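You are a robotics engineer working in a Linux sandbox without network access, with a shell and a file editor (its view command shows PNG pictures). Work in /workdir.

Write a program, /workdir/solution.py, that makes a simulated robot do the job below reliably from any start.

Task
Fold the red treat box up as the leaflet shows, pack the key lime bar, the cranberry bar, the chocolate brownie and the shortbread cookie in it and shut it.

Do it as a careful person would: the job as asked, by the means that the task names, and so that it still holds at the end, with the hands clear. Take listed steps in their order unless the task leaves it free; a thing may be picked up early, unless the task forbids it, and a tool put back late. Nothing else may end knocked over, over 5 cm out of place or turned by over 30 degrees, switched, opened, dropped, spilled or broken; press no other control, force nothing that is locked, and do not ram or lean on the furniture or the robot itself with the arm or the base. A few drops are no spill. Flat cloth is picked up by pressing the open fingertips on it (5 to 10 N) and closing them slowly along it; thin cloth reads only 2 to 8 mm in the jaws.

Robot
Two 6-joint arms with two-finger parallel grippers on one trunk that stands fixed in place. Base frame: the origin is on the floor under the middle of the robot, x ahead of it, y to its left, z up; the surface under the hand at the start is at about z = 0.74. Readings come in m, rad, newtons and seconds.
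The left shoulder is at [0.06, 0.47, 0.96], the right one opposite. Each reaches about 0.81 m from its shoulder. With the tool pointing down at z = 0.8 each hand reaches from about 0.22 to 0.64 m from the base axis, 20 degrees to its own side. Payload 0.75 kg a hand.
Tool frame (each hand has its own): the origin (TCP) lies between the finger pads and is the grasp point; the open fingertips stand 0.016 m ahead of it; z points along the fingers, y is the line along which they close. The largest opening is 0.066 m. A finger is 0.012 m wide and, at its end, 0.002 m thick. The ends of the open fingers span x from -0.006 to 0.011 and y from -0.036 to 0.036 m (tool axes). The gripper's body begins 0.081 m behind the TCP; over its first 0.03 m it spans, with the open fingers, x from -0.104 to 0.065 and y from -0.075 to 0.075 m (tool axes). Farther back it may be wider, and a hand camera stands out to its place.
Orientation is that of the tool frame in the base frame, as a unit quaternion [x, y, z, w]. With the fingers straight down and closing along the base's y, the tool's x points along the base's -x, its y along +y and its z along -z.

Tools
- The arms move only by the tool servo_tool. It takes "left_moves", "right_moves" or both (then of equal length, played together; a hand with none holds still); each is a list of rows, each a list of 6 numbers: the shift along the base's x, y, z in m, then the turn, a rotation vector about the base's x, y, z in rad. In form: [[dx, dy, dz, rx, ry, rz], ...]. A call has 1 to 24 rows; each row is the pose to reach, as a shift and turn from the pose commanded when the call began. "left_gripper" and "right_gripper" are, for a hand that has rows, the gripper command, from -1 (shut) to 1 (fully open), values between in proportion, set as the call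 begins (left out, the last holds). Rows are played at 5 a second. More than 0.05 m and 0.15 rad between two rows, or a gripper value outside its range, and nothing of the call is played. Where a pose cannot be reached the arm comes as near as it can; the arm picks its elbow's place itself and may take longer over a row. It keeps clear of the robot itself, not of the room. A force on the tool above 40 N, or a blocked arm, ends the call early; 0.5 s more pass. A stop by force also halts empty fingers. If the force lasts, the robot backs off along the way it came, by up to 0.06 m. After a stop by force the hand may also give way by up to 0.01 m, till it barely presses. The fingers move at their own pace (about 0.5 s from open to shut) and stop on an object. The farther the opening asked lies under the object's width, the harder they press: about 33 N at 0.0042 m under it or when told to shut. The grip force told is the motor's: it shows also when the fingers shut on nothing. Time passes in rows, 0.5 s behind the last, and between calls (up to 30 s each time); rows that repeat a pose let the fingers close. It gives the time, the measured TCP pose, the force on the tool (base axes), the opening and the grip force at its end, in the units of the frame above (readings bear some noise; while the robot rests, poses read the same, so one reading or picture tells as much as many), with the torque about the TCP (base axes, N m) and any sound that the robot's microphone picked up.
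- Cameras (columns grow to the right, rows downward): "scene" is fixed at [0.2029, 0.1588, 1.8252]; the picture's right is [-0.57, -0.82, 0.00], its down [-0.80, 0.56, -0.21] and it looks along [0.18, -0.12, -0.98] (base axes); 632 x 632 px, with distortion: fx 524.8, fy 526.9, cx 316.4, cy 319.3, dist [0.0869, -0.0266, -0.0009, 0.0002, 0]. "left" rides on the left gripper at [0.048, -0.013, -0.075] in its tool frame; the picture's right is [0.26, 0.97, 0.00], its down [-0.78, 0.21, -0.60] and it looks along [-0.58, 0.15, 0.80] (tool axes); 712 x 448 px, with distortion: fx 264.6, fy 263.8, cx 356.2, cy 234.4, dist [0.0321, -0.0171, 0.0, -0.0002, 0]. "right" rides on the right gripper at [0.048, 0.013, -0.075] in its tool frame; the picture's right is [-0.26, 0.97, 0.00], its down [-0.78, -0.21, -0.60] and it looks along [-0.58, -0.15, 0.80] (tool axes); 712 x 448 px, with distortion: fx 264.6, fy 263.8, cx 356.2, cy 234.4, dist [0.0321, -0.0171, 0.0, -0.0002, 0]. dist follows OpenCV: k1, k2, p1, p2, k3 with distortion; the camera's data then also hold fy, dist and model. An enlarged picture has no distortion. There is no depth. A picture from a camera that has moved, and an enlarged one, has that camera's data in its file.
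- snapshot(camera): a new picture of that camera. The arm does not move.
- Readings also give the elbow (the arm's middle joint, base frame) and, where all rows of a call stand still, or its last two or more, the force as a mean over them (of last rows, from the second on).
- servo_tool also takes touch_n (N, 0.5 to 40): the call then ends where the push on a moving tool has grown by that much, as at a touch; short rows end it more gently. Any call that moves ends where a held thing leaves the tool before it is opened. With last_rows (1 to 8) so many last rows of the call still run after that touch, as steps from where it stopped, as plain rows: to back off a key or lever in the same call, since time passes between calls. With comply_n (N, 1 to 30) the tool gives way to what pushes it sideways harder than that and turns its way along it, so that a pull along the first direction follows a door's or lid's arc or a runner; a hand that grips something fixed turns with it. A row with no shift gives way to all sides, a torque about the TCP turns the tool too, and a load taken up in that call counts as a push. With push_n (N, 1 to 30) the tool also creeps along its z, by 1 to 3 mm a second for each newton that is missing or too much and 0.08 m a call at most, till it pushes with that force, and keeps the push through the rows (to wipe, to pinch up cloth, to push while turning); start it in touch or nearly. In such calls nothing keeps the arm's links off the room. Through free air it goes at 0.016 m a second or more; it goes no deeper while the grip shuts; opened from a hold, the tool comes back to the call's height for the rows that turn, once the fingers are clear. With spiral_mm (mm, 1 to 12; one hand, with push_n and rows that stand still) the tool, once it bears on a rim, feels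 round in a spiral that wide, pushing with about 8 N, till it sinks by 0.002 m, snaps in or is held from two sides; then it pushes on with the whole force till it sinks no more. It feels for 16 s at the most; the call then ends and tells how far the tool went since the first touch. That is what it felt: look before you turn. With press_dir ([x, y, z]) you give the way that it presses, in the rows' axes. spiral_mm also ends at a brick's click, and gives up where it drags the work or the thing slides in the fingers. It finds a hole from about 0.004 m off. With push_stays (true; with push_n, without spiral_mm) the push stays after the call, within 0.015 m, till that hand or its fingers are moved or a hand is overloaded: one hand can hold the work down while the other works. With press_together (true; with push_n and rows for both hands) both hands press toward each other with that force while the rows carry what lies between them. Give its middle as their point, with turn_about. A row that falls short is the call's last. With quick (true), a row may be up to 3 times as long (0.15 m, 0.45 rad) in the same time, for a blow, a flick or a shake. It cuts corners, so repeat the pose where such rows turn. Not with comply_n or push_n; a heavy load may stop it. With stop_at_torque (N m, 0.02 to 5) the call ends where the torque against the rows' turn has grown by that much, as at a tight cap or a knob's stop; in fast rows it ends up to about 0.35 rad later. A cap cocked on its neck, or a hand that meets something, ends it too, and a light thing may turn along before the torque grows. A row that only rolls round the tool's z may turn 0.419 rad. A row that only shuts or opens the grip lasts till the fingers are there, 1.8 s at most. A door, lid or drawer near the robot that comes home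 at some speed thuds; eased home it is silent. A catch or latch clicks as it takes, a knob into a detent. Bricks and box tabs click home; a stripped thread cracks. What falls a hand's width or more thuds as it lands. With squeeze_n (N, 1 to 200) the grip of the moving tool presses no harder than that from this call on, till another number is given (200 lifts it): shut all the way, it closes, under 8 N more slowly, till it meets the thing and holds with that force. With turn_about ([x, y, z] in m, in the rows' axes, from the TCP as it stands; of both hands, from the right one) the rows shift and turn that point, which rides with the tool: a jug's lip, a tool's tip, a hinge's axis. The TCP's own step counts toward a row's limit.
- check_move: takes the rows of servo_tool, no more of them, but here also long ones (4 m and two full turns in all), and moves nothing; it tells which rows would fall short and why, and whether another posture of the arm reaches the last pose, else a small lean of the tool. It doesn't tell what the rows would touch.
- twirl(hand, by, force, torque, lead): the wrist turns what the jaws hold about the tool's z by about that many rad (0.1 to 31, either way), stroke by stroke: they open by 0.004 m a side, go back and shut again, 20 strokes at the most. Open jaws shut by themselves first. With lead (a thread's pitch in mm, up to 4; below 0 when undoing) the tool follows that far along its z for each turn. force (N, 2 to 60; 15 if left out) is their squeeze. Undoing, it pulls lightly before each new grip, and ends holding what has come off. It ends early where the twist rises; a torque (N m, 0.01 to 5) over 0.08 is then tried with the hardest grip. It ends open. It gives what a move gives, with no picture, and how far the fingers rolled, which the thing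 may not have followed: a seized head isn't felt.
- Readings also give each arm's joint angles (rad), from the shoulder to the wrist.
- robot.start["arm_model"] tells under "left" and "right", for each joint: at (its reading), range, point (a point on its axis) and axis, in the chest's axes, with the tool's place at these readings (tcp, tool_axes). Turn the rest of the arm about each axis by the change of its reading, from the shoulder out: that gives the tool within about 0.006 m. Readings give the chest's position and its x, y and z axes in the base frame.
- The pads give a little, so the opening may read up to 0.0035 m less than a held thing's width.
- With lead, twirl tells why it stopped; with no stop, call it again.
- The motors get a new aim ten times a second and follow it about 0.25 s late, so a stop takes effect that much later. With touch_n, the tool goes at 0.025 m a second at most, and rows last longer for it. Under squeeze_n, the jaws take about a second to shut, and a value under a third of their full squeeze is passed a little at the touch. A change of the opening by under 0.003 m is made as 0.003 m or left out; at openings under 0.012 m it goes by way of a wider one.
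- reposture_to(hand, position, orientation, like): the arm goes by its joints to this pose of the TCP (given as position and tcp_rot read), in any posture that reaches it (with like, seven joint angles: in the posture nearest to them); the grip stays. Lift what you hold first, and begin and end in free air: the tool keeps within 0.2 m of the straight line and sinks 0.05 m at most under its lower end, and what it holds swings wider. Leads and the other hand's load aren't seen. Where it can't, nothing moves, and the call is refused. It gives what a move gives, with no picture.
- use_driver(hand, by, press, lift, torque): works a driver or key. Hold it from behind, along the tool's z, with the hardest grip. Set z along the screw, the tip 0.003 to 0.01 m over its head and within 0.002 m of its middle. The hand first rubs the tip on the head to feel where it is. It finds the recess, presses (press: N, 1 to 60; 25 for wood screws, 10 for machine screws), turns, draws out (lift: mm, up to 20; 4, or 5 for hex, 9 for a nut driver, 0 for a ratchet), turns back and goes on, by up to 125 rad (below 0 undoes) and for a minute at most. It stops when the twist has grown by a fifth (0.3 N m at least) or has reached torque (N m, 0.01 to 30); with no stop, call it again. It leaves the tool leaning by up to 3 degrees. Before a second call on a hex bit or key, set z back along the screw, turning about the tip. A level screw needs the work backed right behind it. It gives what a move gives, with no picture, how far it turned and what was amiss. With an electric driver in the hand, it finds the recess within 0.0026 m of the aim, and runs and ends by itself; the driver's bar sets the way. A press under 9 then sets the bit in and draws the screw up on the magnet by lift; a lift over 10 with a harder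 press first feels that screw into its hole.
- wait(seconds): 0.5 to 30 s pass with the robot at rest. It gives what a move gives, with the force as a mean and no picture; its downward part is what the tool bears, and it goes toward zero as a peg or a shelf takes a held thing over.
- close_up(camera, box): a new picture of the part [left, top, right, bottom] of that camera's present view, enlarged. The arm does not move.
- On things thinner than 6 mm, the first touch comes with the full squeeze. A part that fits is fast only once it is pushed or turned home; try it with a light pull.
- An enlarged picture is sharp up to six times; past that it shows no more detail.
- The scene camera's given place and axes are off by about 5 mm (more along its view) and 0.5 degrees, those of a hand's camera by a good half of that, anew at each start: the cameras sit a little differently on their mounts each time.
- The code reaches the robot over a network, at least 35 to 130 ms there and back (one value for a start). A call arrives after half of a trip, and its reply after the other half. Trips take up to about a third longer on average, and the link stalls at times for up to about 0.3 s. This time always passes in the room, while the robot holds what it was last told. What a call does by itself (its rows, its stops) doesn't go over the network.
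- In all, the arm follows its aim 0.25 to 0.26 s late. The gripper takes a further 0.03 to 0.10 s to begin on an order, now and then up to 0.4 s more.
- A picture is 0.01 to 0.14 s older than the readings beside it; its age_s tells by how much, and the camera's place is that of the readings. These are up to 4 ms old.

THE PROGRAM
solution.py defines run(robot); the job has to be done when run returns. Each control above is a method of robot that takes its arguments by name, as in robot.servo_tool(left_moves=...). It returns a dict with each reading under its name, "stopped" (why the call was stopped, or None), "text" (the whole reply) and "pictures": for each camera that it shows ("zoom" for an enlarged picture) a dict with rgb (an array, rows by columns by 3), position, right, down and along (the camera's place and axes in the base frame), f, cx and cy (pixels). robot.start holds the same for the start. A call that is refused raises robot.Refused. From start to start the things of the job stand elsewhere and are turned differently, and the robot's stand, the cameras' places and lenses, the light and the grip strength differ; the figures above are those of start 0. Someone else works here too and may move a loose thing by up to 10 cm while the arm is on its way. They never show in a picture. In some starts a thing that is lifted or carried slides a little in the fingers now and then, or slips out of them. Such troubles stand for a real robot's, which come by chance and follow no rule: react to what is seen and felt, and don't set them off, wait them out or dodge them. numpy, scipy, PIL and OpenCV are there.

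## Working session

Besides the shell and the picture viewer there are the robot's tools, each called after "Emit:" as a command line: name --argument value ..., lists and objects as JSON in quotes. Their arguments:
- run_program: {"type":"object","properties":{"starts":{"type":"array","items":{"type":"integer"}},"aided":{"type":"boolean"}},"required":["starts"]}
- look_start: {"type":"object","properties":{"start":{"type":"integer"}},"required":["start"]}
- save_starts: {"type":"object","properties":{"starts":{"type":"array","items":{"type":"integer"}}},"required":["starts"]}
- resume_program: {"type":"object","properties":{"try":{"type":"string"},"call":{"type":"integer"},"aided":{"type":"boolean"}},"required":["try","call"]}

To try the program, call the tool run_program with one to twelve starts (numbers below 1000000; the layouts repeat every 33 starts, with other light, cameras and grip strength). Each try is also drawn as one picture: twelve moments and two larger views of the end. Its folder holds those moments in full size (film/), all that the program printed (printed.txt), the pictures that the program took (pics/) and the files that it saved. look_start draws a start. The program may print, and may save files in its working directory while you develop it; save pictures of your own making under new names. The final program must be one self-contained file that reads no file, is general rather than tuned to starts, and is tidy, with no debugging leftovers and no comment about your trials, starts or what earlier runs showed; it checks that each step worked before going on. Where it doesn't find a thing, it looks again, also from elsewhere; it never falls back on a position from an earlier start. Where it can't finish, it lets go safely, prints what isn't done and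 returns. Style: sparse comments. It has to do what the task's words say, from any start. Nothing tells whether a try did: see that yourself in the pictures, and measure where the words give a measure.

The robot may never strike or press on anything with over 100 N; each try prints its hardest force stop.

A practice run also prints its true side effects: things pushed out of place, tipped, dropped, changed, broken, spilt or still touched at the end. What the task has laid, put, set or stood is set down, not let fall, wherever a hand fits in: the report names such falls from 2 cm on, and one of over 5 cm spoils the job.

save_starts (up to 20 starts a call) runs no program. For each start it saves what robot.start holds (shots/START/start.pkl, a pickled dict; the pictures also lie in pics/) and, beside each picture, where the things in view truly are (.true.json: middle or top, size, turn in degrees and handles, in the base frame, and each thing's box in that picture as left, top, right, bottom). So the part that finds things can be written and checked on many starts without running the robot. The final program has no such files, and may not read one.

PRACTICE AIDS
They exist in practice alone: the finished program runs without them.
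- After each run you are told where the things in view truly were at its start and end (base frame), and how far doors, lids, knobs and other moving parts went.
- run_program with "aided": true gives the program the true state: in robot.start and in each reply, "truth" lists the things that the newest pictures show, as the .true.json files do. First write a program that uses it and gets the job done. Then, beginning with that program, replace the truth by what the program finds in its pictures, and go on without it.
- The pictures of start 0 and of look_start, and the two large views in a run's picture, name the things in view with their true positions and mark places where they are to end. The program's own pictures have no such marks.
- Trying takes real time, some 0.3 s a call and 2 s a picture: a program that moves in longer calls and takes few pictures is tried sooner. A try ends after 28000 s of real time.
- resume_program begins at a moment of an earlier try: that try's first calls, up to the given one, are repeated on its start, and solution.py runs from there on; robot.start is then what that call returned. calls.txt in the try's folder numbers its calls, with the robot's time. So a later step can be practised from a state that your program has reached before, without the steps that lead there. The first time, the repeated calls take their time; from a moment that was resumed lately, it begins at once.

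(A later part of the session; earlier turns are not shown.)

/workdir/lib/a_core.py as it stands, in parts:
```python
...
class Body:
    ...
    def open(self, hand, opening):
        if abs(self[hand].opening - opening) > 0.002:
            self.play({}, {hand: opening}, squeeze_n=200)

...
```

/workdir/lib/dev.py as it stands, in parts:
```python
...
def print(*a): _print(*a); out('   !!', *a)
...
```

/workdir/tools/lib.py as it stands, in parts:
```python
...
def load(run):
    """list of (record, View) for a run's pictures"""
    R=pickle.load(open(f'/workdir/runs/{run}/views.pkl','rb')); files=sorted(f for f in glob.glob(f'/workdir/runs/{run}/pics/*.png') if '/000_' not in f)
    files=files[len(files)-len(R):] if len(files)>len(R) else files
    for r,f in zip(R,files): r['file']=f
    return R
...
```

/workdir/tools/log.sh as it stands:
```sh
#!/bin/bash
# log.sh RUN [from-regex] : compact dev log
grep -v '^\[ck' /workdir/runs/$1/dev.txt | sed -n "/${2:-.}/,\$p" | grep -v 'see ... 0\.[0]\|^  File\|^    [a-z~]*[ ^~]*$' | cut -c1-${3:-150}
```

Emit:
run_program --starts '[8,11,16,0,3,6,12,13,15,18]' --aided true

```text
start 8: the program ran to its end; ended at 1052 s after 571 calls; force stops 0; side effects: none; picture: runs/059_start8/film.png
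truly, at the start (base frame, m): red treat box middle [0.472, 0.058, 0.741], turned 161.0 degrees; key lime bar middle [0.386, 0.405, 0.749], turned 138.0 degrees; red treat box inside top [0.472, 0.056, 0.743], turned 161.0 degrees; cranberry bar middle [0.451, 0.309, 0.749], turned 117.0 degrees; chocolate brownie middle [0.335, 0.28, 0.749], turned -26.0 degrees; shortbread cookie middle [0.382, -0.364, 0.749], turned 59.0 degrees; red treat box right back ear middle [0.333, -0.005, 0.741], turned to 0.0 degrees (shut 90.0, open 0.0); red treat box right lid wing middle [0.308, -0.107, 0.741], turned to 0.0 degrees (shut 90.0, open 0.0); red treat box back wall middle [0.437, -0.042, 0.741], turned to -0.0 degrees (shut 90.0, open 0.0); red treat box lid middle [0.404, -0.137, 0.741], turned to 0.0 degrees (shut 90.0, open 0.0); red treat box right side middle [0.368, 0.094, 0.741], turned to 0.0 degrees (shut 90.0, open 0.0); red treat box lid flap middle [0.372, -0.228, 0.741], turned to 0.0 degrees (shut 90.0, open 0.0); red treat box left lid wing middle [0.498, -0.173, 0.741], turned to 0.0 degrees (shut 90.0, open 0.0); red treat box left back ear middle [0.542, -0.078, 0.741], turned to 0.0 degrees (shut 90.0, open 0.0); red treat box right front ear middle [0.403, 0.196, 0.741], turned to -0.0 degrees (shut 90.0, open 0.0); red treat box inner wall middle [0.525, 0.209, 0.741], turned to 0.0 degrees (shut 90.0, open 0.0)
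truly, at the end (base frame, m): red treat box middle [0.42, 0.105, 0.741], turned 177.0 degrees; key lime bar middle [0.455, 0.133, 0.752], turned -96.0 degrees; red treat box inside top [0.42, 0.104, 0.743], turned 177.0 degrees; cranberry bar middle [0.375, 0.128, 0.752], turned 85.0 degrees; chocolate brownie middle [0.445, 0.068, 0.752], turned -4.0 degrees; shortbread cookie middle [0.38, 0.07, 0.761], turned 55.0 degrees; red treat box wall top middle [0.424, 0.184, 0.79], turned to 80.4 degrees (shut 90.0, open 0.0); red treat box front wall middle [0.424, 0.187, 0.766], turned to 89.5 degrees (shut 90.0, open 0.0); red treat box lid flap middle [0.424, 0.176, 0.772], turned to 87.9 degrees (shut 90.0, open 0.0); red treat box right front ear middle [0.367, 0.187, 0.766], turned to 89.6 degrees (shut 90.0, open 0.0); red treat box inner wall middle [0.424, 0.18, 0.767], turned to 98.6 degrees (shut 90.0, open 0.0); red treat box left front ear middle [0.482, 0.181, 0.766], turned to 89.6 degrees (shut 90.0, open 0.0); red treat box lid middle [0.42, 0.098, 0.79], turned to 91.7 degrees (shut 90.0, open 0.0); flashlight battery middle [0.546, 0.58, 0.889], turned -90.0 degrees; red treat box right lid wing middle [0.337, 0.106, 0.772], turned to 87.6 degrees (shut 90.0, open 0.0); red treat box right side middle [0.333, 0.11, 0.766], turned to 89.1 degrees (shut 90.0, open 0.0)
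truly, parts that move: red treat box right back ear turns from 90 (shut) to 0 (open) degrees: 0 at the start, -32.3 to 158.2 on the way, 91.6 at the end; red treat box right lid wing turns from 90 (shut) to 0 (open) degrees: 0 at the start, 0 to 161.4 on the way, 87.6 at the end; red treat box back wall turns from 90 (shut) to 0 (open) degrees: -0 at the start, -1.1 to 90.5 on the way, 87.6 at the end; red treat box lid turns from 90 (shut) to 0 (open) degrees: 0 at the start, -1.1 to 91.7 on the way, 91.7 at the end; red treat box right side turns from 90 (shut) to 0 (open) degrees: 0 at the start, 0 to 147.7 on the way, 89.1 at the end; red treat box lid flap turns from 90 (shut) to 0 (open) degrees: 0 at the start, 0 to 120.4 on the way, 87.9 at the end; red treat box left lid wing turns from 90 (shut) to 0 (open) degrees: 0 at the start, 0 to 168.6 on the way, 98.9 at the end; red treat box left back ear turns from 90 (shut) to 0 (open) degrees: 0 at the start, -32 to 152.1 on the way, 89.4 at the end
DONE shut c571 t1052

start 11: the program ran to its end; ended at 976 s after 523 calls; force stops 0; side effects: none; picture: runs/059_start11/film.png
truly, at the start (base frame, m): red treat box middle [0.379, 0.093, 0.741], turned -179.0 degrees; key lime bar middle [0.712, 0.385, 0.749], turned -25.0 degrees; red treat box inside top [0.379, 0.091, 0.743], turned -179.0 degrees; cranberry bar middle [0.489, 0.364, 0.749], turned 27.0 degrees; chocolate brownie middle [0.611, 0.322, 0.749], turned -14.0 degrees; shortbread cookie middle [0.481, -0.405, 0.749], turned 127.0 degrees; red treat box back wall middle [0.381, -0.013, 0.741], turned to -0.0 degrees (shut 90.0, open 0.0); red treat box right back ear middle [0.27, -0.014, 0.741], turned to 0.0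 degrees (shut 90.0, open 0.0); red treat box lid middle [0.383, -0.113, 0.741], turned to 0.0 degrees (shut 90.0, open 0.0); red treat box right lid wing middle [0.282, -0.118, 0.741], turned to 0.0 degrees (shut 90.0, open 0.0); red treat box inner wall middle [0.375, 0.253, 0.741], turned to 0.0 degrees (shut 90.0, open 0.0); red treat box right side middle [0.268, 0.091, 0.741], turned to -0.0 degrees (shut 90.0, open 0.0); red treat box left front ear middle [0.487, 0.203, 0.741], turned to -0.0 degrees (shut 90.0, open 0.0); red treat box left back ear middle [0.491, -0.01, 0.741], turned to 0.0 degrees (shut 90.0, open 0.0); red treat box wall top middle [0.376, 0.226, 0.741], turned to -0.0 degrees (shut 90.0, open 0.0); red treat box front wall middle [0.377, 0.199, 0.741], turned to -0.0 degrees (shut 90.0, open 0.0)
truly, at the end (base frame, m): red treat box middle [0.417, 0.102, 0.741], turned -175.0 degrees; key lime bar middle [0.447, 0.13, 0.752], turned -86.0 degrees; red treat box inside top [0.417, 0.101, 0.743], turned -175.0 degrees; cranberry bar middle [0.373, 0.13, 0.752], turned 94.0 degrees; chocolate brownie middle [0.45, 0.072, 0.752], turned 4.0 degrees; shortbread cookie middle [0.383, 0.063, 0.752], turned 132.0 degrees; red treat box wall top middle [0.41, 0.181, 0.789], turned to 94.0 degrees (shut 90.0, open 0.0); red treat box front wall middle [0.41, 0.184, 0.766], turned to 89.4 degrees (shut 90.0, open 0.0); red treat box lid flap middle [0.411, 0.172, 0.77], turned to 87.0 degrees (shut 90.0, open 0.0); red treat box inner wall middle [0.411, 0.177, 0.765], turned to 85.1 degrees (shut 90.0, open 0.0); red treat box right front ear middle [0.353, 0.176, 0.766], turned to 89.6 degrees (shut 90.0, open 0.0); red treat box left front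 ear middle [0.467, 0.185, 0.765], turned to 89.6 degrees (shut 90.0, open 0.0); red treat box lid middle [0.417, 0.095, 0.79], turned to 92.6 degrees (shut 90.0, open 0.0); flashlight battery middle [0.546, 0.58, 0.889], turned -90.0 degrees; red treat box right lid wing middle [0.335, 0.092, 0.771], turned to 87.8 degrees (shut 90.0, open 0.0); red treat box left lid wing middle [0.497, 0.105, 0.771], turned to 95.1 degrees (shut 90.0, open 0.0)
truly, parts that move: red treat box back wall turns from 90 (shut) to 0 (open) degrees: -0 at the start, -1.1 to 90.5 on the way, 87.4 at the end; red treat box right back ear turns from 90 (shut) to 0 (open) degrees: 0 at the start, -55.6 to 157.6 on the way, 89.6 at the end; red treat box lid turns from 90 (shut) to 0 (open) degrees: 0 at the start, -1.2 to 92.6 on the way, 92.6 at the end; red treat box right lid wing turns from 90 (shut) to 0 (open) degrees: 0 at the start, 0 to 159.5 on the way, 87.8 at the end; red treat box inner wall turns from 90 (shut) to 0 (open) degrees: 0 at the start, 0 to 110.2 on the way, 85.1 at the end; red treat box right side turns from 90 (shut) to 0 (open) degrees: -0 at the start, -0 to 153.7 on the way, 89.7 at the end; red treat box left front ear turns from 90 (shut) to 0 (open) degrees: -0 at the start, -72.1 to 148.1 on the way, 89.6 at the end; red treat box left back ear turns from 90 (shut) to 0 (open) degrees: 0 at the start, -72.1 to 150.6 on the way, 89.5 at the end
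pack the key lime bar: the chocolate brownie has been moved
pack the key lime bar: the chocolate brownie has been moved
DONE shut c523 t976

start 16: the program ran to its end; ended at 971 s after 541 calls; force stops 0; side effects: none; picture: runs/059_start16/film.png
truly, at the start (base frame, m): red treat box middle [0.424, 0.048, 0.741], turned 170.0 degrees; key lime bar middle [0.355, 0.351, 0.749], turned 153.0 degrees; red treat box inside top [0.423, 0.046, 0.743], turned 170.0 degrees; cranberry bar middle [0.52, 0.352, 0.749], turned -73.0 degrees; chocolate brownie middle [0.462, 0.434, 0.749], turned 91.0 degrees; shortbread cookie middle [0.597, -0.221, 0.749], turned 15.0 degrees; red treat box right back ear middle [0.297, -0.037, 0.741], turned to 0.0 degrees (shut 90.0, open 0.0); red treat box right side middle [0.315, 0.067, 0.741], turned to 0.0 degrees (shut 90.0, open 0.0); red treat box back wall middle [0.405, -0.057, 0.741], turned to -0.0 degrees (shut 90.0, open 0.0); red treat box right lid wing middle [0.288, -0.141, 0.741], turned to 0.0 degrees (shut 90.0, open 0.0); red treat box right front ear middle [0.333, 0.173, 0.741], turned to -0.0 degrees (shut 90.0, open 0.0); red treat box lid middle [0.388, -0.156, 0.741], turned to 0.0 degrees (shut 90.0, open 0.0); red treat box inner wall middle [0.451, 0.205, 0.741], turned to 0.0 degrees (shut 90.0, open 0.0); red treat box front wall middle [0.442, 0.152, 0.741], turned to -0.0 degrees (shut 90.0, open 0.0); red treat box wall top middle [0.447, 0.179, 0.741], turned to -0.0 degrees (shut 90.0, open 0.0); red treat box left back ear middle [0.514, -0.075, 0.741], turned to 0.0 degrees (shut 90.0, open 0.0)
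truly, at the end (base frame, m): red treat box middle [0.411, 0.091, 0.741], turned 179.0 degrees; key lime bar middle [0.446, 0.117, 0.752], turned 86.0 degrees; red treat box inside top [0.411, 0.089, 0.743], turned 179.0 degrees; cranberry bar middle [0.37, 0.121, 0.752], turned -91.0 degrees; chocolate brownie middle [0.441, 0.058, 0.752], turned 0.0 degrees; shortbread cookie middle [0.374, 0.052, 0.752], turned -45.0 degrees; red treat box wall top middle [0.413, 0.17, 0.789], turned to 94.1 degrees (shut 90.0, open 0.0); red treat box front wall middle [0.413, 0.173, 0.766], turned to 89.4 degrees (shut 90.0, open 0.0); red treat box lid flap middle [0.413, 0.161, 0.77], turned to 87.1 degrees (shut 90.0, open 0.0); red treat box inner wall middle [0.413, 0.166, 0.765], turned to 85.1 degrees (shut 90.0, open 0.0); red treat box right front ear middle [0.355, 0.17, 0.766], turned to 89.6 degrees (shut 90.0, open 0.0); red treat box left front ear middle [0.469, 0.168, 0.765], turned to 89.6 degrees (shut 90.0, open 0.0); red treat box lid middle [0.411, 0.084, 0.79], turned to 92.5 degrees (shut 90.0, open 0.0); red treat box right lid wing middle [0.329, 0.089, 0.771], turned to 87.8 degrees (shut 90.0, open 0.0); red treat box right side middle [0.325, 0.093, 0.766], turned to 89.7 degrees (shut 90.0, open 0.0); red treat box left lid wing middle [0.489, 0.086, 0.771], turned to 101.8 degrees (shut 90.0, open 0.0)
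truly, parts that move: red treat box right back ear turns from 90 (shut) to 0 (open) degrees: 0 at the start, -47.1 to 155.7 on the way, 90.1 at the end; red treat box right side turns from 90 (shut) to 0 (open) degrees: 0 at the start, 0 to 151.4 on the way, 89.7 at the end; red treat box back wall turns from 90 (shut) to 0 (open) degrees: -0 at the start, -0.6 to 90.5 on the way, 87.4 at the end; red treat box right lid wing turns from 90 (shut) to 0 (open) degrees: 0 at the start, 0 to 163.2 on the way, 87.8 at the end; red treat box right front ear turns from 90 (shut) to 0 (open) degrees: -0 at the start, -47.1 to 149.9 on the way, 89.6 at the end; red treat box lid turns from 90 (shut) to 0 (open) degrees: 0 at the start, -1.3 to 92.5 on the way, 92.5 at the end; red treat box inner wall turns from 90 (shut) to 0 (open) degrees: 0 at the start, 0 to 108 on the way, 85.1 at the end; red treat box front wall turns from 90 (shut) to 0 (open) degrees: -0 at the start, -0.7 to 90.6 on the way, 89.4 at the end
pack the cranberry bar: the cranberry bar has been moved
DONE shut c541 t971

start 0: the program ran to its end; ended at 994 s after 534 calls; force stops 0; side effects: none; picture: runs/059_start0/film.png
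truly, at the start (base frame, m): red treat box middle [0.443, 0.096, 0.741], turned 146.0 degrees; key lime bar middle [0.417, 0.365, 0.749], turned 121.0 degrees; red treat box inside top [0.442, 0.094, 0.743], turned 146.0 degrees; cranberry bar middle [0.524, 0.394, 0.749], turned 125.0 degrees; chocolate brownie middle [0.645, 0.373, 0.749], turned 21.0 degrees; shortbread cookie middle [0.35, -0.414, 0.749], turned 43.0 degrees; flashlight battery middle [0.546, 0.58, 0.889], turned -90.0 degrees; red treat box lid middle [0.326, -0.074, 0.741], turned to -0.0 degrees (shut 90.0, open 0.0); red treat box back wall middle [0.383, 0.009, 0.741], turned to -0.0 degrees (shut 90.0, open 0.0); red treat box right lid wing middle [0.242, -0.02, 0.741], turned to 0.0 degrees (shut 90.0, open 0.0); red treat box left lid wing middle [0.407, -0.134, 0.741], turned to 0.0 degrees (shut 90.0, open 0.0); red treat box right back ear middle [0.292, 0.071, 0.741], turned to 0.0 degrees (shut 90.0, open 0.0); red treat box left back ear middle [0.475, -0.053, 0.741], turned to 0.0 degrees (shut 90.0, open 0.0); red treat box lid flap middle [0.272, -0.153, 0.741], turned to 0.0 degrees (shut 90.0, open 0.0); flashlight battery middle [0.545, 0.661, 0.889], turned -90.0 degrees; red treat box right side middle [0.352, 0.158, 0.741], turned to 0.0 degrees (shut 90.0, open 0.0)
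truly, at the end (base frame, m): red treat box middle [0.416, 0.1, 0.741], turned -176.0 degrees; red treat box inside top [0.416, 0.098, 0.743], turned -176.0 degrees; cranberry bar middle [0.372, 0.123, 0.752], turned 91.0 degrees; chocolate brownie middle [0.45, 0.064, 0.752], turned 4.0 degrees; shortbread cookie middle [0.385, 0.061, 0.752], turned 167.0 degrees; red treat box wall top middle [0.41, 0.178, 0.789], turned to 92.7 degrees (shut 90.0, open 0.0); red treat box front wall middle [0.41, 0.182, 0.766], turned to 89.4 degrees (shut 90.0, open 0.0); red treat box inner wall middle [0.411, 0.174, 0.766], turned to 86.4 degrees (shut 90.0, open 0.0); red treat box lid flap middle [0.411, 0.17, 0.769], turned to 86.6 degrees (shut 90.0, open 0.0); red treat box left front ear middle [0.467, 0.182, 0.765], turned to 89.6 degrees (shut 90.0, open 0.0); red treat box right front ear middle [0.353, 0.174, 0.766], turned to 89.6 degrees (shut 90.0, open 0.0); red treat box lid middle [0.417, 0.093, 0.789], turned to 93.1 degrees (shut 90.0, open 0.0); flashlight battery middle [0.546, 0.58, 0.889], turned -90.0 degrees; red treat box left lid wing middle [0.496, 0.102, 0.77], turned to 98.1 degrees (shut 90.0, open 0.0); red treat box right lid wing middle [0.334, 0.09, 0.77], turned to 87.8 degrees (shut 90.0, open 0.0); red treat box left side middle [0.502, 0.106, 0.766], turned to 91.3 degrees (shut 90.0, open 0.0)
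truly, parts that move: red treat box lid turns from 90 (shut) to 0 (open) degrees: -0 at the start, -1.2 to 93.1 on the way, 93.1 at the end; red treat box back wall turns from 90 (shut) to 0 (open) degrees: -0 at the start, -0.9 to 90.6 on the way, 87.4 at the end; red treat box right lid wing turns from 90 (shut) to 0 (open) degrees: 0 at the start, 0 to 163.2 on the way, 87.8 at the end; red treat box left lid wing turns from 90 (shut) to 0 (open) degrees: 0 at the start, 0 to 166.4 on the way, 98.1 at the end; red treat box right back ear turns from 90 (shut) to 0 (open) degrees: 0 at the start, -55.3 to 156.9 on the way, 89.6 at the end; red treat box left back ear turns from 90 (shut) to 0 (open) degrees: 0 at the start, -68.9 to 155.3 on the way, 89.5 at the end; red treat box lid flap turns from 90 (shut) to 0 (open) degrees: 0 at the start, 0 to 122.5 on the way, 86.6 at the end; red treat box right side turns from 90 (shut) to 0 (open) degrees: 0 at the start, 0 to 153.7 on the way, 90 at the end
DONE shut c533 t993

start 3: the program ran to its end; ended at 977 s after 523 calls; force stops 0; side effects: none; picture: runs/059_start3/film.png
truly, at the start (base frame, m): red treat box middle [0.505, 0.157, 0.741], turned 173.0 degrees; key lime bar middle [0.346, 0.375, 0.749], turned -109.0 degrees; red treat box inside top [0.505, 0.155, 0.743], turned 173.0 degrees; cranberry bar middle [0.614, 0.514, 0.749], turned -165.0 degrees; chocolate brownie middle [0.404, 0.469, 0.749], turned -91.0 degrees; shortbread cookie middle [0.399, -0.293, 0.749], turned 171.0 degrees; red treat box right front ear middle [0.408, 0.277, 0.741], turned to -0.0 degrees (shut 90.0, open 0.0); red treat box right lid wing middle [0.38, -0.039, 0.741], turned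 to 0.0 degrees (shut 90.0, open 0.0); red treat box right back ear middle [0.383, 0.066, 0.741], turned to 0.0 degrees (shut 90.0, open 0.0); red treat box inner wall middle [0.524, 0.316, 0.741], turned to 0.0 degrees (shut 90.0, open 0.0); red treat box wall top middle [0.521, 0.289, 0.741], turned to -0.0 degrees (shut 90.0, open 0.0); red treat box front wall middle [0.517, 0.262, 0.741], turned to -0.0 degrees (shut 90.0, open 0.0); red treat box lid middle [0.48, -0.048, 0.741], turned to 0.0 degrees (shut 90.0, open 0.0); red treat box right side middle [0.395, 0.17, 0.741], turned to 0.0 degrees (shut 90.0, open 0.0); red treat box back wall middle [0.492, 0.052, 0.741], turned to -0.0 degrees (shut 90.0, open 0.0); red treat box lid flap middle [0.469, -0.143, 0.741], turned to 0.0 degrees (shut 90.0, open 0.0)
truly, at the end (base frame, m): red treat box middle [0.418, 0.097, 0.741], turned -180.0 degrees; key lime bar middle [0.452, 0.13, 0.752], turned -91.0 degrees; red treat box inside top [0.418, 0.095, 0.743], turned -180.0 degrees; cranberry bar middle [0.376, 0.124, 0.752], turned 90.0 degrees; chocolate brownie middle [0.448, 0.065, 0.752], turned -90.0 degrees; shortbread cookie middle [0.383, 0.058, 0.752], turned -68.0 degrees; red treat box wall top middle [0.418, 0.175, 0.79], turned to 85.4 degrees (shut 90.0, open 0.0); red treat box front wall middle [0.418, 0.179, 0.766], turned to 89.4 degrees (shut 90.0, open 0.0); red treat box lid flap middle [0.418, 0.167, 0.772], turned to 87.8 degrees (shut 90.0, open 0.0); red treat box inner wall middle [0.418, 0.172, 0.766], turned to 93.7 degrees (shut 90.0, open 0.0); red treat box right front ear middle [0.36, 0.175, 0.766], turned to 89.6 degrees (shut 90.0, open 0.0); red treat box left front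 ear middle [0.475, 0.175, 0.766], turned to 89.6 degrees (shut 90.0, open 0.0); red treat box lid middle [0.418, 0.09, 0.791], turned to 91.7 degrees (shut 90.0, open 0.0); red treat box right lid wing middle [0.336, 0.093, 0.772], turned to 87.7 degrees (shut 90.0, open 0.0); red treat box right side middle [0.332, 0.097, 0.766], turned to 89.1 degrees (shut 90.0, open 0.0); red treat box left lid wing middle [0.497, 0.093, 0.773], turned to 102.1 degrees (shut 90.0, open 0.0)
truly, parts that move: red treat box right front ear turns from 90 (shut) to 0 (open) degrees: -0 at the start, -36.3 to 150.8 on the way, 89.6 at the end; red treat box right lid wing turns from 90 (shut) to 0 (open) degrees: 0 at the start, 0 to 159.3 on the way, 87.7 at the end; red treat box right back ear turns from 90 (shut) to 0 (open) degrees: 0 at the start, -36.3 to 156.7 on the way, 89.4 at the end; red treat box inner wall turns from 90 (shut) to 0 (open) degrees: 0 at the start, 0 to 116.1 on the way, 93.7 at the end; red treat box wall top turns from 90 (shut) to 0 (open) degrees: -0 at the start, -3.3 to 98.1 on the way, 85.4 at the end; red treat box front wall turns from 90 (shut) to 0 (open) degrees: -0 at the start, -1.5 to 90.6 on the way, 89.4 at the end; red treat box lid turns from 90 (shut) to 0 (open) degrees: 0 at the start, -1.3 to 91.7 on the way, 91.7 at the end; red treat box right side turns from 90 (shut) to 0 (open) degrees: 0 at the start, 0 to 148.6 on the way, 89.1 at the end
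DONE shut c523 t977

start 6: the program ran to its end; ended at 1118 s after 577 calls; force stops 0; side effects: none; picture: runs/059_start6/film.png
truly, at the start (base frame, m): red treat box middle [0.409, 0.115, 0.741], turned 166.0 degrees; key lime bar middle [0.358, 0.38, 0.749], turned -28.0 degrees; red treat box inside top [0.408, 0.114, 0.743], turned 166.0 degrees; cranberry bar middle [0.621, 0.351, 0.749], turned -22.0 degrees; chocolate brownie middle [0.525, 0.341, 0.749], turned -155.0 degrees; shortbread cookie middle [0.569, -0.24, 0.749], turned -74.0 degrees; red treat box lid middle [0.358, -0.085, 0.741], turned to 0.0 degrees (shut 90.0, open 0.0); red treat box back wall middle [0.383, 0.013, 0.741], turned to -0.0 degrees (shut 90.0, open 0.0); red treat box right lid wing middle [0.26, -0.063, 0.741], turned to 0.0 degrees (shut 90.0, open 0.0); red treat box right back ear middle [0.276, 0.04, 0.741], turned to 0.0 degrees (shut 90.0, open 0.0); red treat box left lid wing middle [0.455, -0.112, 0.741], turned to 0.0 degrees (shut 90.0, open 0.0); red treat box lid flap middle [0.335, -0.178, 0.741], turned to 0.0 degrees (shut 90.0, open 0.0); red treat box left back ear middle [0.49, -0.014, 0.741], turned to 0.0 degrees (shut 90.0, open 0.0); red treat box inner wall middle [0.448, 0.271, 0.741], turned to 0.0 degrees (shut 90.0, open 0.0); red treat box right side middle [0.302, 0.142, 0.741], turned to 0.0 degrees (shut 90.0, open 0.0); red treat box wall top middle [0.441, 0.244, 0.741], turned to -0.0 degrees (shut 90.0, open 0.0)
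truly, at the end (base frame, m): red treat box middle [0.417, 0.1, 0.741], turned -179.0 degrees; key lime bar middle [0.45, 0.126, 0.752], turned -91.0 degrees; shortbread cookie middle [0.38, 0.06, 0.752], turned -75.0 degrees; red treat box wall top middle [0.417, 0.178, 0.79], turned to 88.2 degrees (shut 90.0, open 0.0); red treat box front wall middle [0.417, 0.182, 0.766], turned to 89.4 degrees (shut 90.0, open 0.0); red treat box lid flap middle [0.417, 0.17, 0.773], turned to 87.8 degrees (shut 90.0, open 0.0); red treat box lid middle [0.417, 0.093, 0.791], turned to 91.6 degrees (shut 90.0, open 0.0); red treat box right lid wing middle [0.335, 0.095, 0.772], turned to 87.7 degrees (shut 90.0, open 0.0); red treat box right side middle [0.33, 0.099, 0.766], turned to 89.1 degrees (shut 90.0, open 0.0); red treat box left lid wing middle [0.496, 0.097, 0.773], turned to 102.1 degrees (shut 90.0, open 0.0); red treat box left side middle [0.504, 0.101, 0.766], turned to 90.7 degrees (shut 90.0, open 0.0); red treat box right back ear middle [0.358, 0.021, 0.766], turned to 89.7 degrees (shut 90.0, open 0.0); red treat box back wall middle [0.418, 0.017, 0.766], turned to 87.3 degrees (shut 90.0, open 0.0); red treat box left back ear middle [0.477, 0.022, 0.765], turned to 89.4 degrees (shut 90.0, open 0.0)
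truly, parts that move: red treat box lid turns from 90 (shut) to 0 (open) degrees: 0 at the start, -1.2 to 91.6 on the way, 91.6 at the end; red treat box back wall turns from 90 (shut) to 0 (open) degrees: -0 at the start, -0.2 to 90.5 on the way, 87.3 at the end; red treat box right lid wing turns from 90 (shut) to 0 (open) degrees: 0 at the start, 0 to 163.6 on the way, 87.7 at the end; red treat box right back ear turns from 90 (shut) to 0 (open) degrees: 0 at the start, -50.2 to 157.7 on the way, 89.7 at the end; red treat box left lid wing turns from 90 (shut) to 0 (open) degrees: 0 at the start, 0 to 172 on the way, 102.1 at the end; red treat box lid flap turns from 90 (shut) to 0 (open) degrees: 0 at the start, 0 to 123.6 on the way, 87.8 at the end; red treat box left back ear turns from 90 (shut) to 0 (open) degrees: 0 at the start, -64.3 to 151.2 on the way, 89.4 at the end; red treat box inner wall turns from 90 (shut) to 0 (open) degrees: 0 at the start, 0 to 111 on the way, 90.9 at the end
DONE shut c577 t1118

start 12: the program ran to its end; ended at 979 s after 523 calls; force stops 0; side effects: none; picture: runs/059_start12/film.png
truly, at the start (base frame, m): red treat box middle [0.464, 0.074, 0.741], turned 172.0 degrees; key lime bar middle [0.406, 0.33, 0.749], turned 156.0 degrees; red treat box inside top [0.464, 0.072, 0.743], turned 172.0 degrees; cranberry bar middle [0.508, 0.322, 0.749], turned -105.0 degrees; chocolate brownie middle [0.603, 0.339, 0.749], turned 108.0 degrees; shortbread cookie middle [0.582, -0.338, 0.749], turned 141.0 degrees; red treat box right front ear middle [0.37, 0.196, 0.741], turned to -0.0 degrees (shut 90.0, open 0.0); red treat box inner wall middle [0.487, 0.233, 0.741], turned to 0.0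 degrees (shut 90.0, open 0.0); red treat box wall top middle [0.483, 0.206, 0.741], turned to -0.0 degrees (shut 90.0, open 0.0); red treat box front wall middle [0.479, 0.179, 0.741], turned to -0.0 degrees (shut 90.0, open 0.0); red treat box right side middle [0.355, 0.09, 0.741], turned to 0.0 degrees (shut 90.0, open 0.0); red treat box right back ear middle [0.34, -0.014, 0.741], turned to 0.0 degrees (shut 90.0, open 0.0); red treat box left front ear middle [0.589, 0.165, 0.741], turned to -0.0 degrees (shut 90.0, open 0.0); red treat box right lid wing middle [0.335, -0.119, 0.741], turned to 0.0 degrees (shut 90.0, open 0.0); flashlight battery middle [0.546, 0.58, 0.889], turned -90.0 degrees; red treat box back wall middle [0.449, -0.031, 0.741], turned to -0.0 degrees (shut 90.0, open 0.0)
truly, at the end (base frame, m): red treat box middle [0.42, 0.099, 0.741], turned -178.0 degrees; key lime bar middle [0.453, 0.126, 0.752], turned 90.0 degrees; red treat box inside top [0.42, 0.097, 0.743], turned -178.0 degrees; cranberry bar middle [0.38, 0.125, 0.752], turned 91.0 degrees; chocolate brownie middle [0.451, 0.064, 0.752], turned 92.0 degrees; shortbread cookie middle [0.384, 0.06, 0.752], turned 144.0 degrees; red treat box wall top middle [0.418, 0.178, 0.79], turned to 84.2 degrees (shut 90.0, open 0.0); red treat box front wall middle [0.418, 0.181, 0.766], turned to 89.4 degrees (shut 90.0, open 0.0); red treat box lid flap middle [0.418, 0.169, 0.773], turned to 88.1 degrees (shut 90.0, open 0.0); red treat box inner wall middle [0.418, 0.174, 0.767], turned to 94.9 degrees (shut 90.0, open 0.0); red treat box right front ear middle [0.36, 0.176, 0.766], turned to 89.6 degrees (shut 90.0, open 0.0); red treat box left front ear middle [0.475, 0.179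, 0.766], turned to 89.6 degrees (shut 90.0, open 0.0); red treat box lid middle [0.42, 0.092, 0.791], turned to 91.4 degrees (shut 90.0, open 0.0); flashlight battery middle [0.546, 0.58, 0.889], turned -90.0 degrees; red treat box right lid wing middle [0.337, 0.093, 0.773], turned to 87.7 degrees (shut 90.0, open 0.0); red treat box right side middle [0.333, 0.097, 0.766], turned to 89.1 degrees (shut 90.0, open 0.0)
truly, parts that move: red treat box right front ear turns from 90 (shut) to 0 (open) degrees: -0 at the start, -30.3 to 151.2 on the way, 89.6 at the end; red treat box inner wall turns from 90 (shut) to 0 (open) degrees: 0 at the start, 0 to 111 on the way, 94.9 at the end; red treat box wall top turns from 90 (shut) to 0 (open) degrees: -0 at the start, -3.8 to 98.4 on the way, 84.2 at the end; red treat box front wall turns from 90 (shut) to 0 (open) degrees: -0 at the start, -1.7 to 90.6 on the way, 89.4 at the end; red treat box right side turns from 90 (shut) to 0 (open) degrees: 0 at the start, 0 to 147.3 on the way, 89.1 at the end; red treat box right back ear turns from 90 (shut) to 0 (open) degrees: 0 at the start, -30.3 to 158 on the way, 89.7 at the end; red treat box left front ear turns from 90 (shut) to 0 (open) degrees: -0 at the start, -46.9 to 144.4 on the way, 89.6 at the end; red treat box right lid wing turns from 90 (shut) to 0 (open) degrees: 0 at the start, 0 to 160.3 on the way, 87.7 at the end
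fold the far side up: the left hand cannot reach [0.537 0.113 0.756]
DONE shut c523 t979

start 13: the program ran to its end; ended at 987 s after 521 calls; force stops 0; side effects: none; picture: runs/059_start13/film.png
truly, at the start (base frame, m): red treat box middle [0.435, 0.116, 0.741], turned 176.0 degrees; key lime bar middle [0.416, 0.394, 0.749], turned 129.0 degrees; red treat box inside top [0.435, 0.114, 0.743], turned 176.0 degrees; cranberry bar middle [0.659, 0.356, 0.749], turned 47.0 degrees; chocolate brownie middle [0.645, 0.135, 0.749], turned -11.0 degrees; shortbread cookie middle [0.401, -0.267, 0.749], turned -61.0 degrees; red treat box inner wall middle [0.446, 0.276, 0.741], turned to 0.0 degrees (shut 90.0, open 0.0); red treat box wall top middle [0.444, 0.249, 0.741], turned to -0.0 degrees (shut 90.0, open 0.0); red treat box right back ear middle [0.318, 0.018, 0.741], turned to 0.0 degrees (shut 90.0, open 0.0); red treat box right lid wing middle [0.321, -0.086, 0.741], turned to 0.0 degrees (shut 90.0, open 0.0); red treat box front wall middle [0.442, 0.222, 0.741], turned to -0.0 degrees (shut 90.0, open 0.0); red treat box right front ear middle [0.332, 0.231, 0.741], turned to -0.0 degrees (shut 90.0, open 0.0); red treat box lid middle [0.422, -0.09, 0.741], turned to 0.0 degrees (shut 90.0, open 0.0); red treat box back wall middle [0.428, 0.011, 0.741], turned to -0.0 degrees (shut 90.0, open 0.0); red treat box left front ear middle [0.553, 0.216, 0.741], turned to -0.0 degrees (shut 90.0, open 0.0); red treat box right side middle [0.325, 0.123, 0.741], turned to -0.0 degrees (shut 90.0, open 0.0)
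truly, at the end (base frame, m): red treat box middle [0.417, 0.092, 0.741], turned -176.0 degrees; key lime bar middle [0.447, 0.121, 0.752], turned 93.0 degrees; red treat box inside top [0.417, 0.09, 0.743], turned -176.0 degrees; cranberry bar middle [0.373, 0.12, 0.752], turned 95.0 degrees; chocolate brownie middle [0.448, 0.056, 0.752], turned 4.0 degrees; shortbread cookie middle [0.384, 0.052, 0.752], turned 63.0 degrees; red treat box wall top middle [0.412, 0.17, 0.79], turned to 87.9 degrees (shut 90.0, open 0.0); red treat box front wall middle [0.412, 0.174, 0.766], turned to 89.4 degrees (shut 90.0, open 0.0); red treat box lid flap middle [0.413, 0.162, 0.774], turned to 88.2 degrees (shut 90.0, open 0.0); red treat box inner wall middle [0.412, 0.167, 0.766], turned to 91.2 degrees (shut 90.0, open 0.0); red treat box right front ear middle [0.354, 0.166, 0.766], turned to 89.6 degrees (shut 90.0, open 0.0); red treat box left front ear middle [0.469, 0.174, 0.765], turned to 89.6 degrees (shut 90.0, open 0.0); red treat box lid middle [0.418, 0.085, 0.791], turned to 91.2 degrees (shut 90.0, open 0.0); red treat box right lid wing middle [0.335, 0.083, 0.773], turned to 87.7 degrees (shut 90.0, open 0.0); red treat box right side middle [0.331, 0.086, 0.766], turned to 89.1 degrees (shut 90.0, open 0.0); red treat box left lid wing middle [0.495, 0.094, 0.773], turned to 101.8 degrees (shut 90.0, open 0.0)
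truly, parts that move: red treat box inner wall turns from 90 (shut) to 0 (open) degrees: 0 at the start, 0 to 110.5 on the way, 91.2 at the end; red treat box wall top turns from 90 (shut) to 0 (open) degrees: -0 at the start, -3.2 to 98.3 on the way, 87.9 at the end; red treat box right back ear turns from 90 (shut) to 0 (open) degrees: 0 at the start, -46.4 to 157.7 on the way, 90 at the end; red treat box right lid wing turns from 90 (shut) to 0 (open) degrees: 0 at the start, 0 to 162.6 on the way, 87.7 at the end; red treat box front wall turns from 90 (shut) to 0 (open) degrees: -0 at the start, -1.3 to 90.6 on the way, 89.4 at the end; red treat box right front ear turns from 90 (shut) to 0 (open) degrees: -0 at the start, -46.4 to 149.2 on the way, 89.6 at the end; red treat box lid turns from 90 (shut) to 0 (open) degrees: 0 at the start, -1.2 to 91.2 on the way, 91.2 at the end; red treat box back wall turns from 90 (shut) to 0 (open) degrees: -0 at the start, -0.5 to 90.5 on the way, 87.3 at the end
pack the cranberry bar: the cranberry bar has been moved
DONE shut c521 t987

start 15: the program ran to its end; ended at 934 s after 508 calls; force stops 0; side effects: none; picture: runs/059_start15/film.png
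truly, at the start (base frame, m): red treat box middle [0.404, 0.08, 0.741], turned -179.0 degrees; key lime bar middle [0.394, 0.336, 0.749], turned 65.0 degrees; red treat box inside top [0.404, 0.078, 0.743], turned -179.0 degrees; cranberry bar middle [0.309, 0.42, 0.749], turned 56.0 degrees; chocolate brownie middle [0.677, 0.266, 0.749], turned -150.0 degrees; shortbread cookie middle [0.474, -0.334, 0.749], turned -168.0 degrees; red treat box back wall middle [0.406, -0.026, 0.741], turned to -0.0 degrees (shut 90.0, open 0.0); red treat box right back ear middle [0.296, -0.027, 0.741], turned to 0.0 degrees (shut 90.0, open 0.0); red treat box right lid wing middle [0.308, -0.131, 0.741], turned to 0.0 degrees (shut 90.0, open 0.0); red treat box lid middle [0.408, -0.126, 0.741], turned to 0.0 degrees (shut 90.0, open 0.0); red treat box right side middle [0.294, 0.078, 0.741], turned to 0.0 degrees (shut 90.0, open 0.0); red treat box left back ear middle [0.517, -0.023, 0.741], turned to 0.0 degrees (shut 90.0, open 0.0); red treat box inner wall middle [0.401, 0.24, 0.741], turned to 0.0 degrees (shut 90.0, open 0.0); red treat box left lid wing middle [0.509, -0.128, 0.741], turned to 0.0 degrees (shut 90.0, open 0.0); red treat box lid flap middle [0.41, -0.222, 0.741], turned to 0.0 degrees (shut 90.0, open 0.0); red treat box wall top middle [0.402, 0.213, 0.741], turned to -0.0 degrees (shut 90.0, open 0.0)
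truly, at the end (base frame, m): red treat box middle [0.432, 0.099, 0.741], turned -175.0 degrees; key lime bar middle [0.466, 0.129, 0.752], turned -87.0 degrees; red treat box inside top [0.433, 0.098, 0.743], turned -175.0 degrees; cranberry bar middle [0.391, 0.128, 0.752], turned 95.0 degrees; chocolate brownie middle [0.467, 0.066, 0.752], turned -176.0 degrees; shortbread cookie middle [0.402, 0.056, 0.752], turned -164.0 degrees; red treat box wall top middle [0.426, 0.178, 0.789], turned to 94.3 degrees (shut 90.0, open 0.0); red treat box front wall middle [0.426, 0.181, 0.766], turned to 89.4 degrees (shut 90.0, open 0.0); red treat box lid flap middle [0.427, 0.17, 0.77], turned to 87.2 degrees (shut 90.0, open 0.0); red treat box inner wall middle [0.426, 0.174, 0.765], turned to 84.8 degrees (shut 90.0, open 0.0); red treat box right front ear middle [0.369, 0.173, 0.765], turned to 89.6 degrees (shut 90.0, open 0.0); red treat box left front ear middle [0.483, 0.182, 0.765], turned to 89.6 degrees (shut 90.0, open 0.0); red treat box lid middle [0.433, 0.092, 0.79], turned to 92.4 degrees (shut 90.0, open 0.0); red treat box right lid wing middle [0.35, 0.089, 0.771], turned to 88.0 degrees (shut 90.0, open 0.0); red treat box right side middle [0.346, 0.092, 0.766], turned to 90.1 degrees (shut 90.0, open 0.0); red treat box left lid wing middle [0.511, 0.102, 0.771], turned to 101.1 degrees (shut 90.0, open 0.0)
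truly, parts that move: red treat box back wall turns from 90 (shut) to 0 (open) degrees: -0 at the start, -1.4 to 90.6 on the way, 87.5 at the end; red treat box right back ear turns from 90 (shut) to 0 (open) degrees: 0 at the start, -54.4 to 158.3 on the way, 90.5 at the end; red treat box right lid wing turns from 90 (shut) to 0 (open) degrees: 0 at the start, 0 to 160.6 on the way, 88 at the end; red treat box lid turns from 90 (shut) to 0 (open) degrees: 0 at the start, -1.2 to 92.4 on the way, 92.4 at the end; red treat box right side turns from 90 (shut) to 0 (open) degrees: 0 at the start, 0 to 153.4 on the way, 90.1 at the end; red treat box left back ear turns from 90 (shut) to 0 (open) degrees: 0 at the start, -72.4 to 154.3 on the way, 90.2 at the end; red treat box inner wall turns from 90 (shut) to 0 (open) degrees: 0 at the start, -0.1 to 109.1 on the way, 84.8 at the end; red treat box left lid wing turns from 90 (shut) to 0 (open) degrees: 0 at the start, 0 to 171 on the way, 101.1 at the end
pack the chocolate brownie: the chocolate brownie has been moved
DONE shut c508 t934

start 18: the program ran to its end; ended at 971 s after 503 calls; force stops 0; side effects: none; picture: runs/059_start18/film.png
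truly, at the start (base frame, m): red treat box middle [0.424, 0.149, 0.741], turned -175.0 degrees; key lime bar middle [0.431, 0.468, 0.749], turned -144.0 degrees; red treat box inside top [0.424, 0.148, 0.743], turned -175.0 degrees; cranberry bar middle [0.326, 0.401, 0.749], turned -169.0 degrees; chocolate brownie middle [0.588, 0.349, 0.749], turned 123.0 degrees; shortbread cookie middle [0.48, -0.237, 0.749], turned 94.0 degrees; red treat box right back ear middle [0.323, 0.035, 0.741], turned to 0.0 degrees (shut 90.0, open 0.0); red treat box right lid wing middle [0.342, -0.068, 0.741], turned to 0.0 degrees (shut 90.0, open 0.0); red treat box inner wall middle [0.41, 0.309, 0.741], turned to 0.0 degrees (shut 90.0, open 0.0); red treat box wall top middle [0.412, 0.282, 0.741], turned to -0.0 degrees (shut 90.0, open 0.0); red treat box right side middle [0.314, 0.14, 0.741], turned to 0.0 degrees (shut 90.0, open 0.0); red treat box front wall middle [0.415, 0.255, 0.741], turned to -0.0 degrees (shut 90.0, open 0.0); red treat box back wall middle [0.433, 0.044, 0.741], turned to -0.0 degrees (shut 90.0, open 0.0); red treat box lid middle [0.442, -0.056, 0.741], turned to 0.0 degrees (shut 90.0, open 0.0); red treat box left front ear middle [0.525, 0.266, 0.741], turned to -0.0 degrees (shut 90.0, open 0.0); red treat box right front ear middle [0.304, 0.247, 0.741], turned to -0.0 degrees (shut 90.0, open 0.0)
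truly, at the end (base frame, m): red treat box middle [0.416, 0.095, 0.741], turned -180.0 degrees; red treat box inside top [0.416, 0.093, 0.743], turned -180.0 degrees; cranberry bar middle [0.376, 0.124, 0.752], turned -88.0 degrees; chocolate brownie middle [0.446, 0.055, 0.752], turned -180.0 degrees; shortbread cookie middle [0.38, 0.051, 0.752], turned 30.0 degrees; red treat box wall top middle [0.416, 0.174, 0.789], turned to 91.2 degrees (shut 90.0, open 0.0); red treat box front wall middle [0.416, 0.177, 0.766], turned to 89.4 degrees (shut 90.0, open 0.0); red treat box lid flap middle [0.416, 0.165, 0.771], turned to 87.3 degrees (shut 90.0, open 0.0); red treat box inner wall middle [0.416, 0.17, 0.766], turned to 88.0 degrees (shut 90.0, open 0.0); red treat box right front ear middle [0.359, 0.173, 0.766], turned to 89.6 degrees (shut 90.0, open 0.0); red treat box left front ear middle [0.473, 0.174, 0.765], turned to 89.6 degrees (shut 90.0, open 0.0); red treat box lid middle [0.416, 0.088, 0.79], turned to 92.2 degrees (shut 90.0, open 0.0); red treat box right lid wing middle [0.333, 0.091, 0.772], turned to 87.8 degrees (shut 90.0, open 0.0); red treat box right side middle [0.33, 0.095, 0.766], turned to 89.8 degrees (shut 90.0, open 0.0); red treat box left lid wing middle [0.496, 0.091, 0.772], turned to 97.2 degrees (shut 90.0, open 0.0); red treat box left side middle [0.502, 0.095, 0.766], turned to 90.5 degrees (shut 90.0, open 0.0)
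truly, parts that move: red treat box right back ear turns from 90 (shut) to 0 (open) degrees: 0 at the start, -54.3 to 154.6 on the way, 89.9 at the end; red treat box right lid wing turns from 90 (shut) to 0 (open) degrees: 0 at the start, 0 to 157 on the way, 87.8 at the end; red treat box inner wall turns from 90 (shut) to 0 (open) degrees: 0 at the start, 0 to 123.8 on the way, 88 at the end; red treat box wall top turns from 90 (shut) to 0 (open) degrees: -0 at the start, -0.3 to 99.1 on the way, 91.2 at the end; red treat box right side turns from 90 (shut) to 0 (open) degrees: 0 at the start, 0 to 153.4 on the way, 89.8 at the end; red treat box front wall turns from 90 (shut) to 0 (open) degrees: -0 at the start, -0.3 to 90.7 on the way, 89.4 at the end; red treat box back wall turns from 90 (shut) to 0 (open) degrees: -0 at the start, -0.6 to 90.5 on the way, 87.4 at the end; red treat box lid turns from 90 (shut) to 0 (open) degrees: 0 at the start, -1.3 to 92.2 on the way, 92.2 at the end
DONE shut c503 t970
```

```bash
cd /workdir; cp -r lib old/lib_059; python3 - <<'E'
import glob,re
for f in sorted(glob.glob('/workdir/runs/059_*/dev.txt')):
    o=[];cur=None
    for l in open(f):
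        m=re.match(r'c\d+ t\d+ ([A-Z][A-Z \']+)$',l.strip())
        if m: cur=[m[1],0]; o.append(cur)
        elif re.match(r'\s+c\d+ t\d+ box\(',l) and cur: cur[1]+=1
    print(f.split('/')[-2][4:],[(a.lower()[-22:],n) for a,n in o if n>1], 'slides',sum('SLIDE' in a for a,n in o))
E
tools/log.sh 059_start8 'PACK THE SHO' 150 | head -14; tools/log.sh 059_start11 'PACK THE KEY' 150 | head -22 | grep -v ' box('
```

```text
start0 [('ide the box into place', 4), ('prise up the inner', 2), ('ide the box into place', 2)] slides 2
start11 [('prise up the inner', 2), ('pack the key lime bar', 6)] slides 1
start12 [('ide the box into place', 2), ('prise up the inner', 2)] slides 2
start13 [('prise up the inner', 2), ('ide the box into place', 2), ('pack the cranberry bar', 2), (' the chocolate brownie', 2)] slides 2
start15 [('prise up the inner', 2), (' the chocolate brownie', 3)] slides 1
start16 [('prise up the inner', 2), ('ide the box into place', 2), ('pack the cranberry bar', 2), (' the chocolate brownie', 2)] slides 2
start18 [('prise up the inner', 2), ('ide the box into place', 2)] slides 2
start3 [('prise up the inner', 2), ('ide the box into place', 2), ('pack the cranberry bar', 2)] slides 2
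start6 [('prise up the far side', 2), ('prise up the inner', 2), ('prise up the far wing', 2), ('ide the box into place', 2), ('ide the box into place', 2)] slides 3
start8 [('ide the box into place', 3), ('prise up the near side', 2), ('prise up the inner', 3)] slides 1
c530 t973 PACK THE SHORTBREAD COOKIE
    plan right sho [ 0.373 -0.366] -> [0.384 0.063] ((90, 15, 0), -2)
    c532 see sho 0.70 [ 0.374 -0.364]  err[-3. -1.] 0
    c534 see sho 0.67 [ 0.374 -0.363]  err[-3. -0.] 0
    c536 grip w49.1 g5.1
   c544 t999 box(2,-14,-2.8) mm0.140 [95,94] ns=89 nfe=90 ffe=90 front=90 top=80 inner=99 flap=68 fw=99 err(-1,-0,-0.7)
    c546 see cho 0.64 [0.443 0.061]  err[ 4. -0.] 0
    c546 see cra 0.28 [0.369 0.121]  err[1. 2.] 2
    c546 see key 0.71 [0.452 0.123]  err[ 3. -2.] 0
    c546 see sho 0.30 [0.373 0.05 ]  err[  0. -13.] 0
c547 t1003 SHUT THE LID
   c571 t1052 box(-0,-21,-2.9) mm0.129 [96,95] ns=89 nfe=90 ffe=90 front=90 top=80 inner=99 lid=92 flap=88 nw=88 err(0,-0,-0.6)
    gauge lid 105
c396 t761 PACK THE KEY LIME BAR
    plan left key [0.715 0.383] -> [0.463 0.129] None
    plan left key [0.715 0.383] -> [0.55 0.25] None
    c407 see key 0.63 [0.625 0.311]  err[ 2. -0.] -1
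    plan left key [0.625 0.311] -> [0.463 0.129] ((0, 0, 0), -232)
    c410 see key 0.76 [0.623 0.312]  err[-0.  1.] -1
    c410 see cho 0.54 [0.576 0.288]  err[-1. -1.] 8
   !! pack the key lime bar: the chocolate brownie has been moved
    plan left key [0.623 0.312] -> [0.464 0.128] None
    plan left key [0.623 0.312] -> [0.47 0.27] None
    c424 see key 0.69 [0.516 0.285]  err[ 1. -0.] 1
    plan left key [0.516 0.285] -> [0.463 0.128] ((180, 0, 0), -64)
    c427 see key 0.71 [0.518 0.286]  err[3. 1.] -2
    c427 see cho 0.57 [0.52  0.238]  err[3. 1.] 1
   !! pack the key lime bar: the chocolate brownie has been moved
    plan left key [0.518 0.286] -> [0.464 0.128] None
    plan left key [0.518 0.286] -> [0.58 0.31] None
```

```bash
cd /workdir; python3 - <<'E'
import pickle,numpy as np
L=pickle.load(open('/workdir/runs/059_start8/log.pkl','rb'))
last=None
for i,(n,kw,r) in enumerate(L):
    for t in r.get('truth') or []:
        if 'cookie' in t['name'] and i>480:
            s={k:(np.round(v,3).tolist() if isinstance(v,list) else v) for k,v in t.items() if k not in('name','box','boxes','size')}
            if s!=last: print(i+1,n[:5],r.get('right_gripper_width'),r.get('right_position'),str(list(s.values()))[:160])
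            last=s
E
ls runs/059_start8/pics | tail -8 | tr '\n' ' '
```

```text
482 repos 0.0 [0.422, -0.2082, 0.8785] [[0.382, -0.364, 0.749], 59.0, 0, [0.74, 0.758]]
536 servo 0.0491 [0.3812, -0.3671, 0.765] [[0.377, -0.364, 0.749], 60.0, 0, [0.74, 0.758]]
537 servo 0.0491 [0.3809, -0.0226, 0.8827] [[0.381, -0.024, 0.861], 59.0, 1, [0.852, 0.871]]
538 servo 0.0493 [0.3819, 0.0671, 0.7759] [[0.382, 0.064, 0.761], 59.0, 27, [0.738, 0.784]]
539 servo 0.0589 [0.3834, 0.0666, 0.7725] [[0.379, 0.063, 0.761], 59.0, 26, [0.739, 0.784]]
540 servo 0.0594 [0.3836, -0.2556, 0.8583] [[0.378, 0.062, 0.761], 56.0, 27, [0.738, 0.784]]
554 servo 0.0 [0.4214, 0.0856, 0.8738] [[0.378, 0.067, 0.761], 55.0, 27, [0.738, 0.784]]
555 servo 0.0 [0.4214, 0.0858, 0.872] [[0.378, 0.065, 0.761], 55.0, 27, [0.738, 0.784]]
556 servo 0.0 [0.4215, 0.0861, 0.8719] [[0.378, 0.066, 0.761], 55.0, 26, [0.738, 0.784]]
558 servo 0.0 [0.4239, -0.0044, 0.8014] [[0.379, 0.065, 0.761], 55.0, 26, [0.738, 0.784]]
559 servo 0.0 [0.4225, 0.0015, 0.8028] [[0.379, 0.07, 0.761], 55.0, 25, [0.738, 0.783]]
560 servo 0.0 [0.4226, 0.0015, 0.8027] [[0.38, 0.071, 0.761], 55.0, 25, [0.738, 0.783]]
562 wait 0.0 [0.4226, 0.0014, 0.8021] [[0.38, 0.07, 0.761], 55.0, 25, [0.738, 0.783]]
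601_right.json 601_right.png 603_left.json 603_left.png 628_left.json 628_left.png 629_right.json 629_right.png 
```

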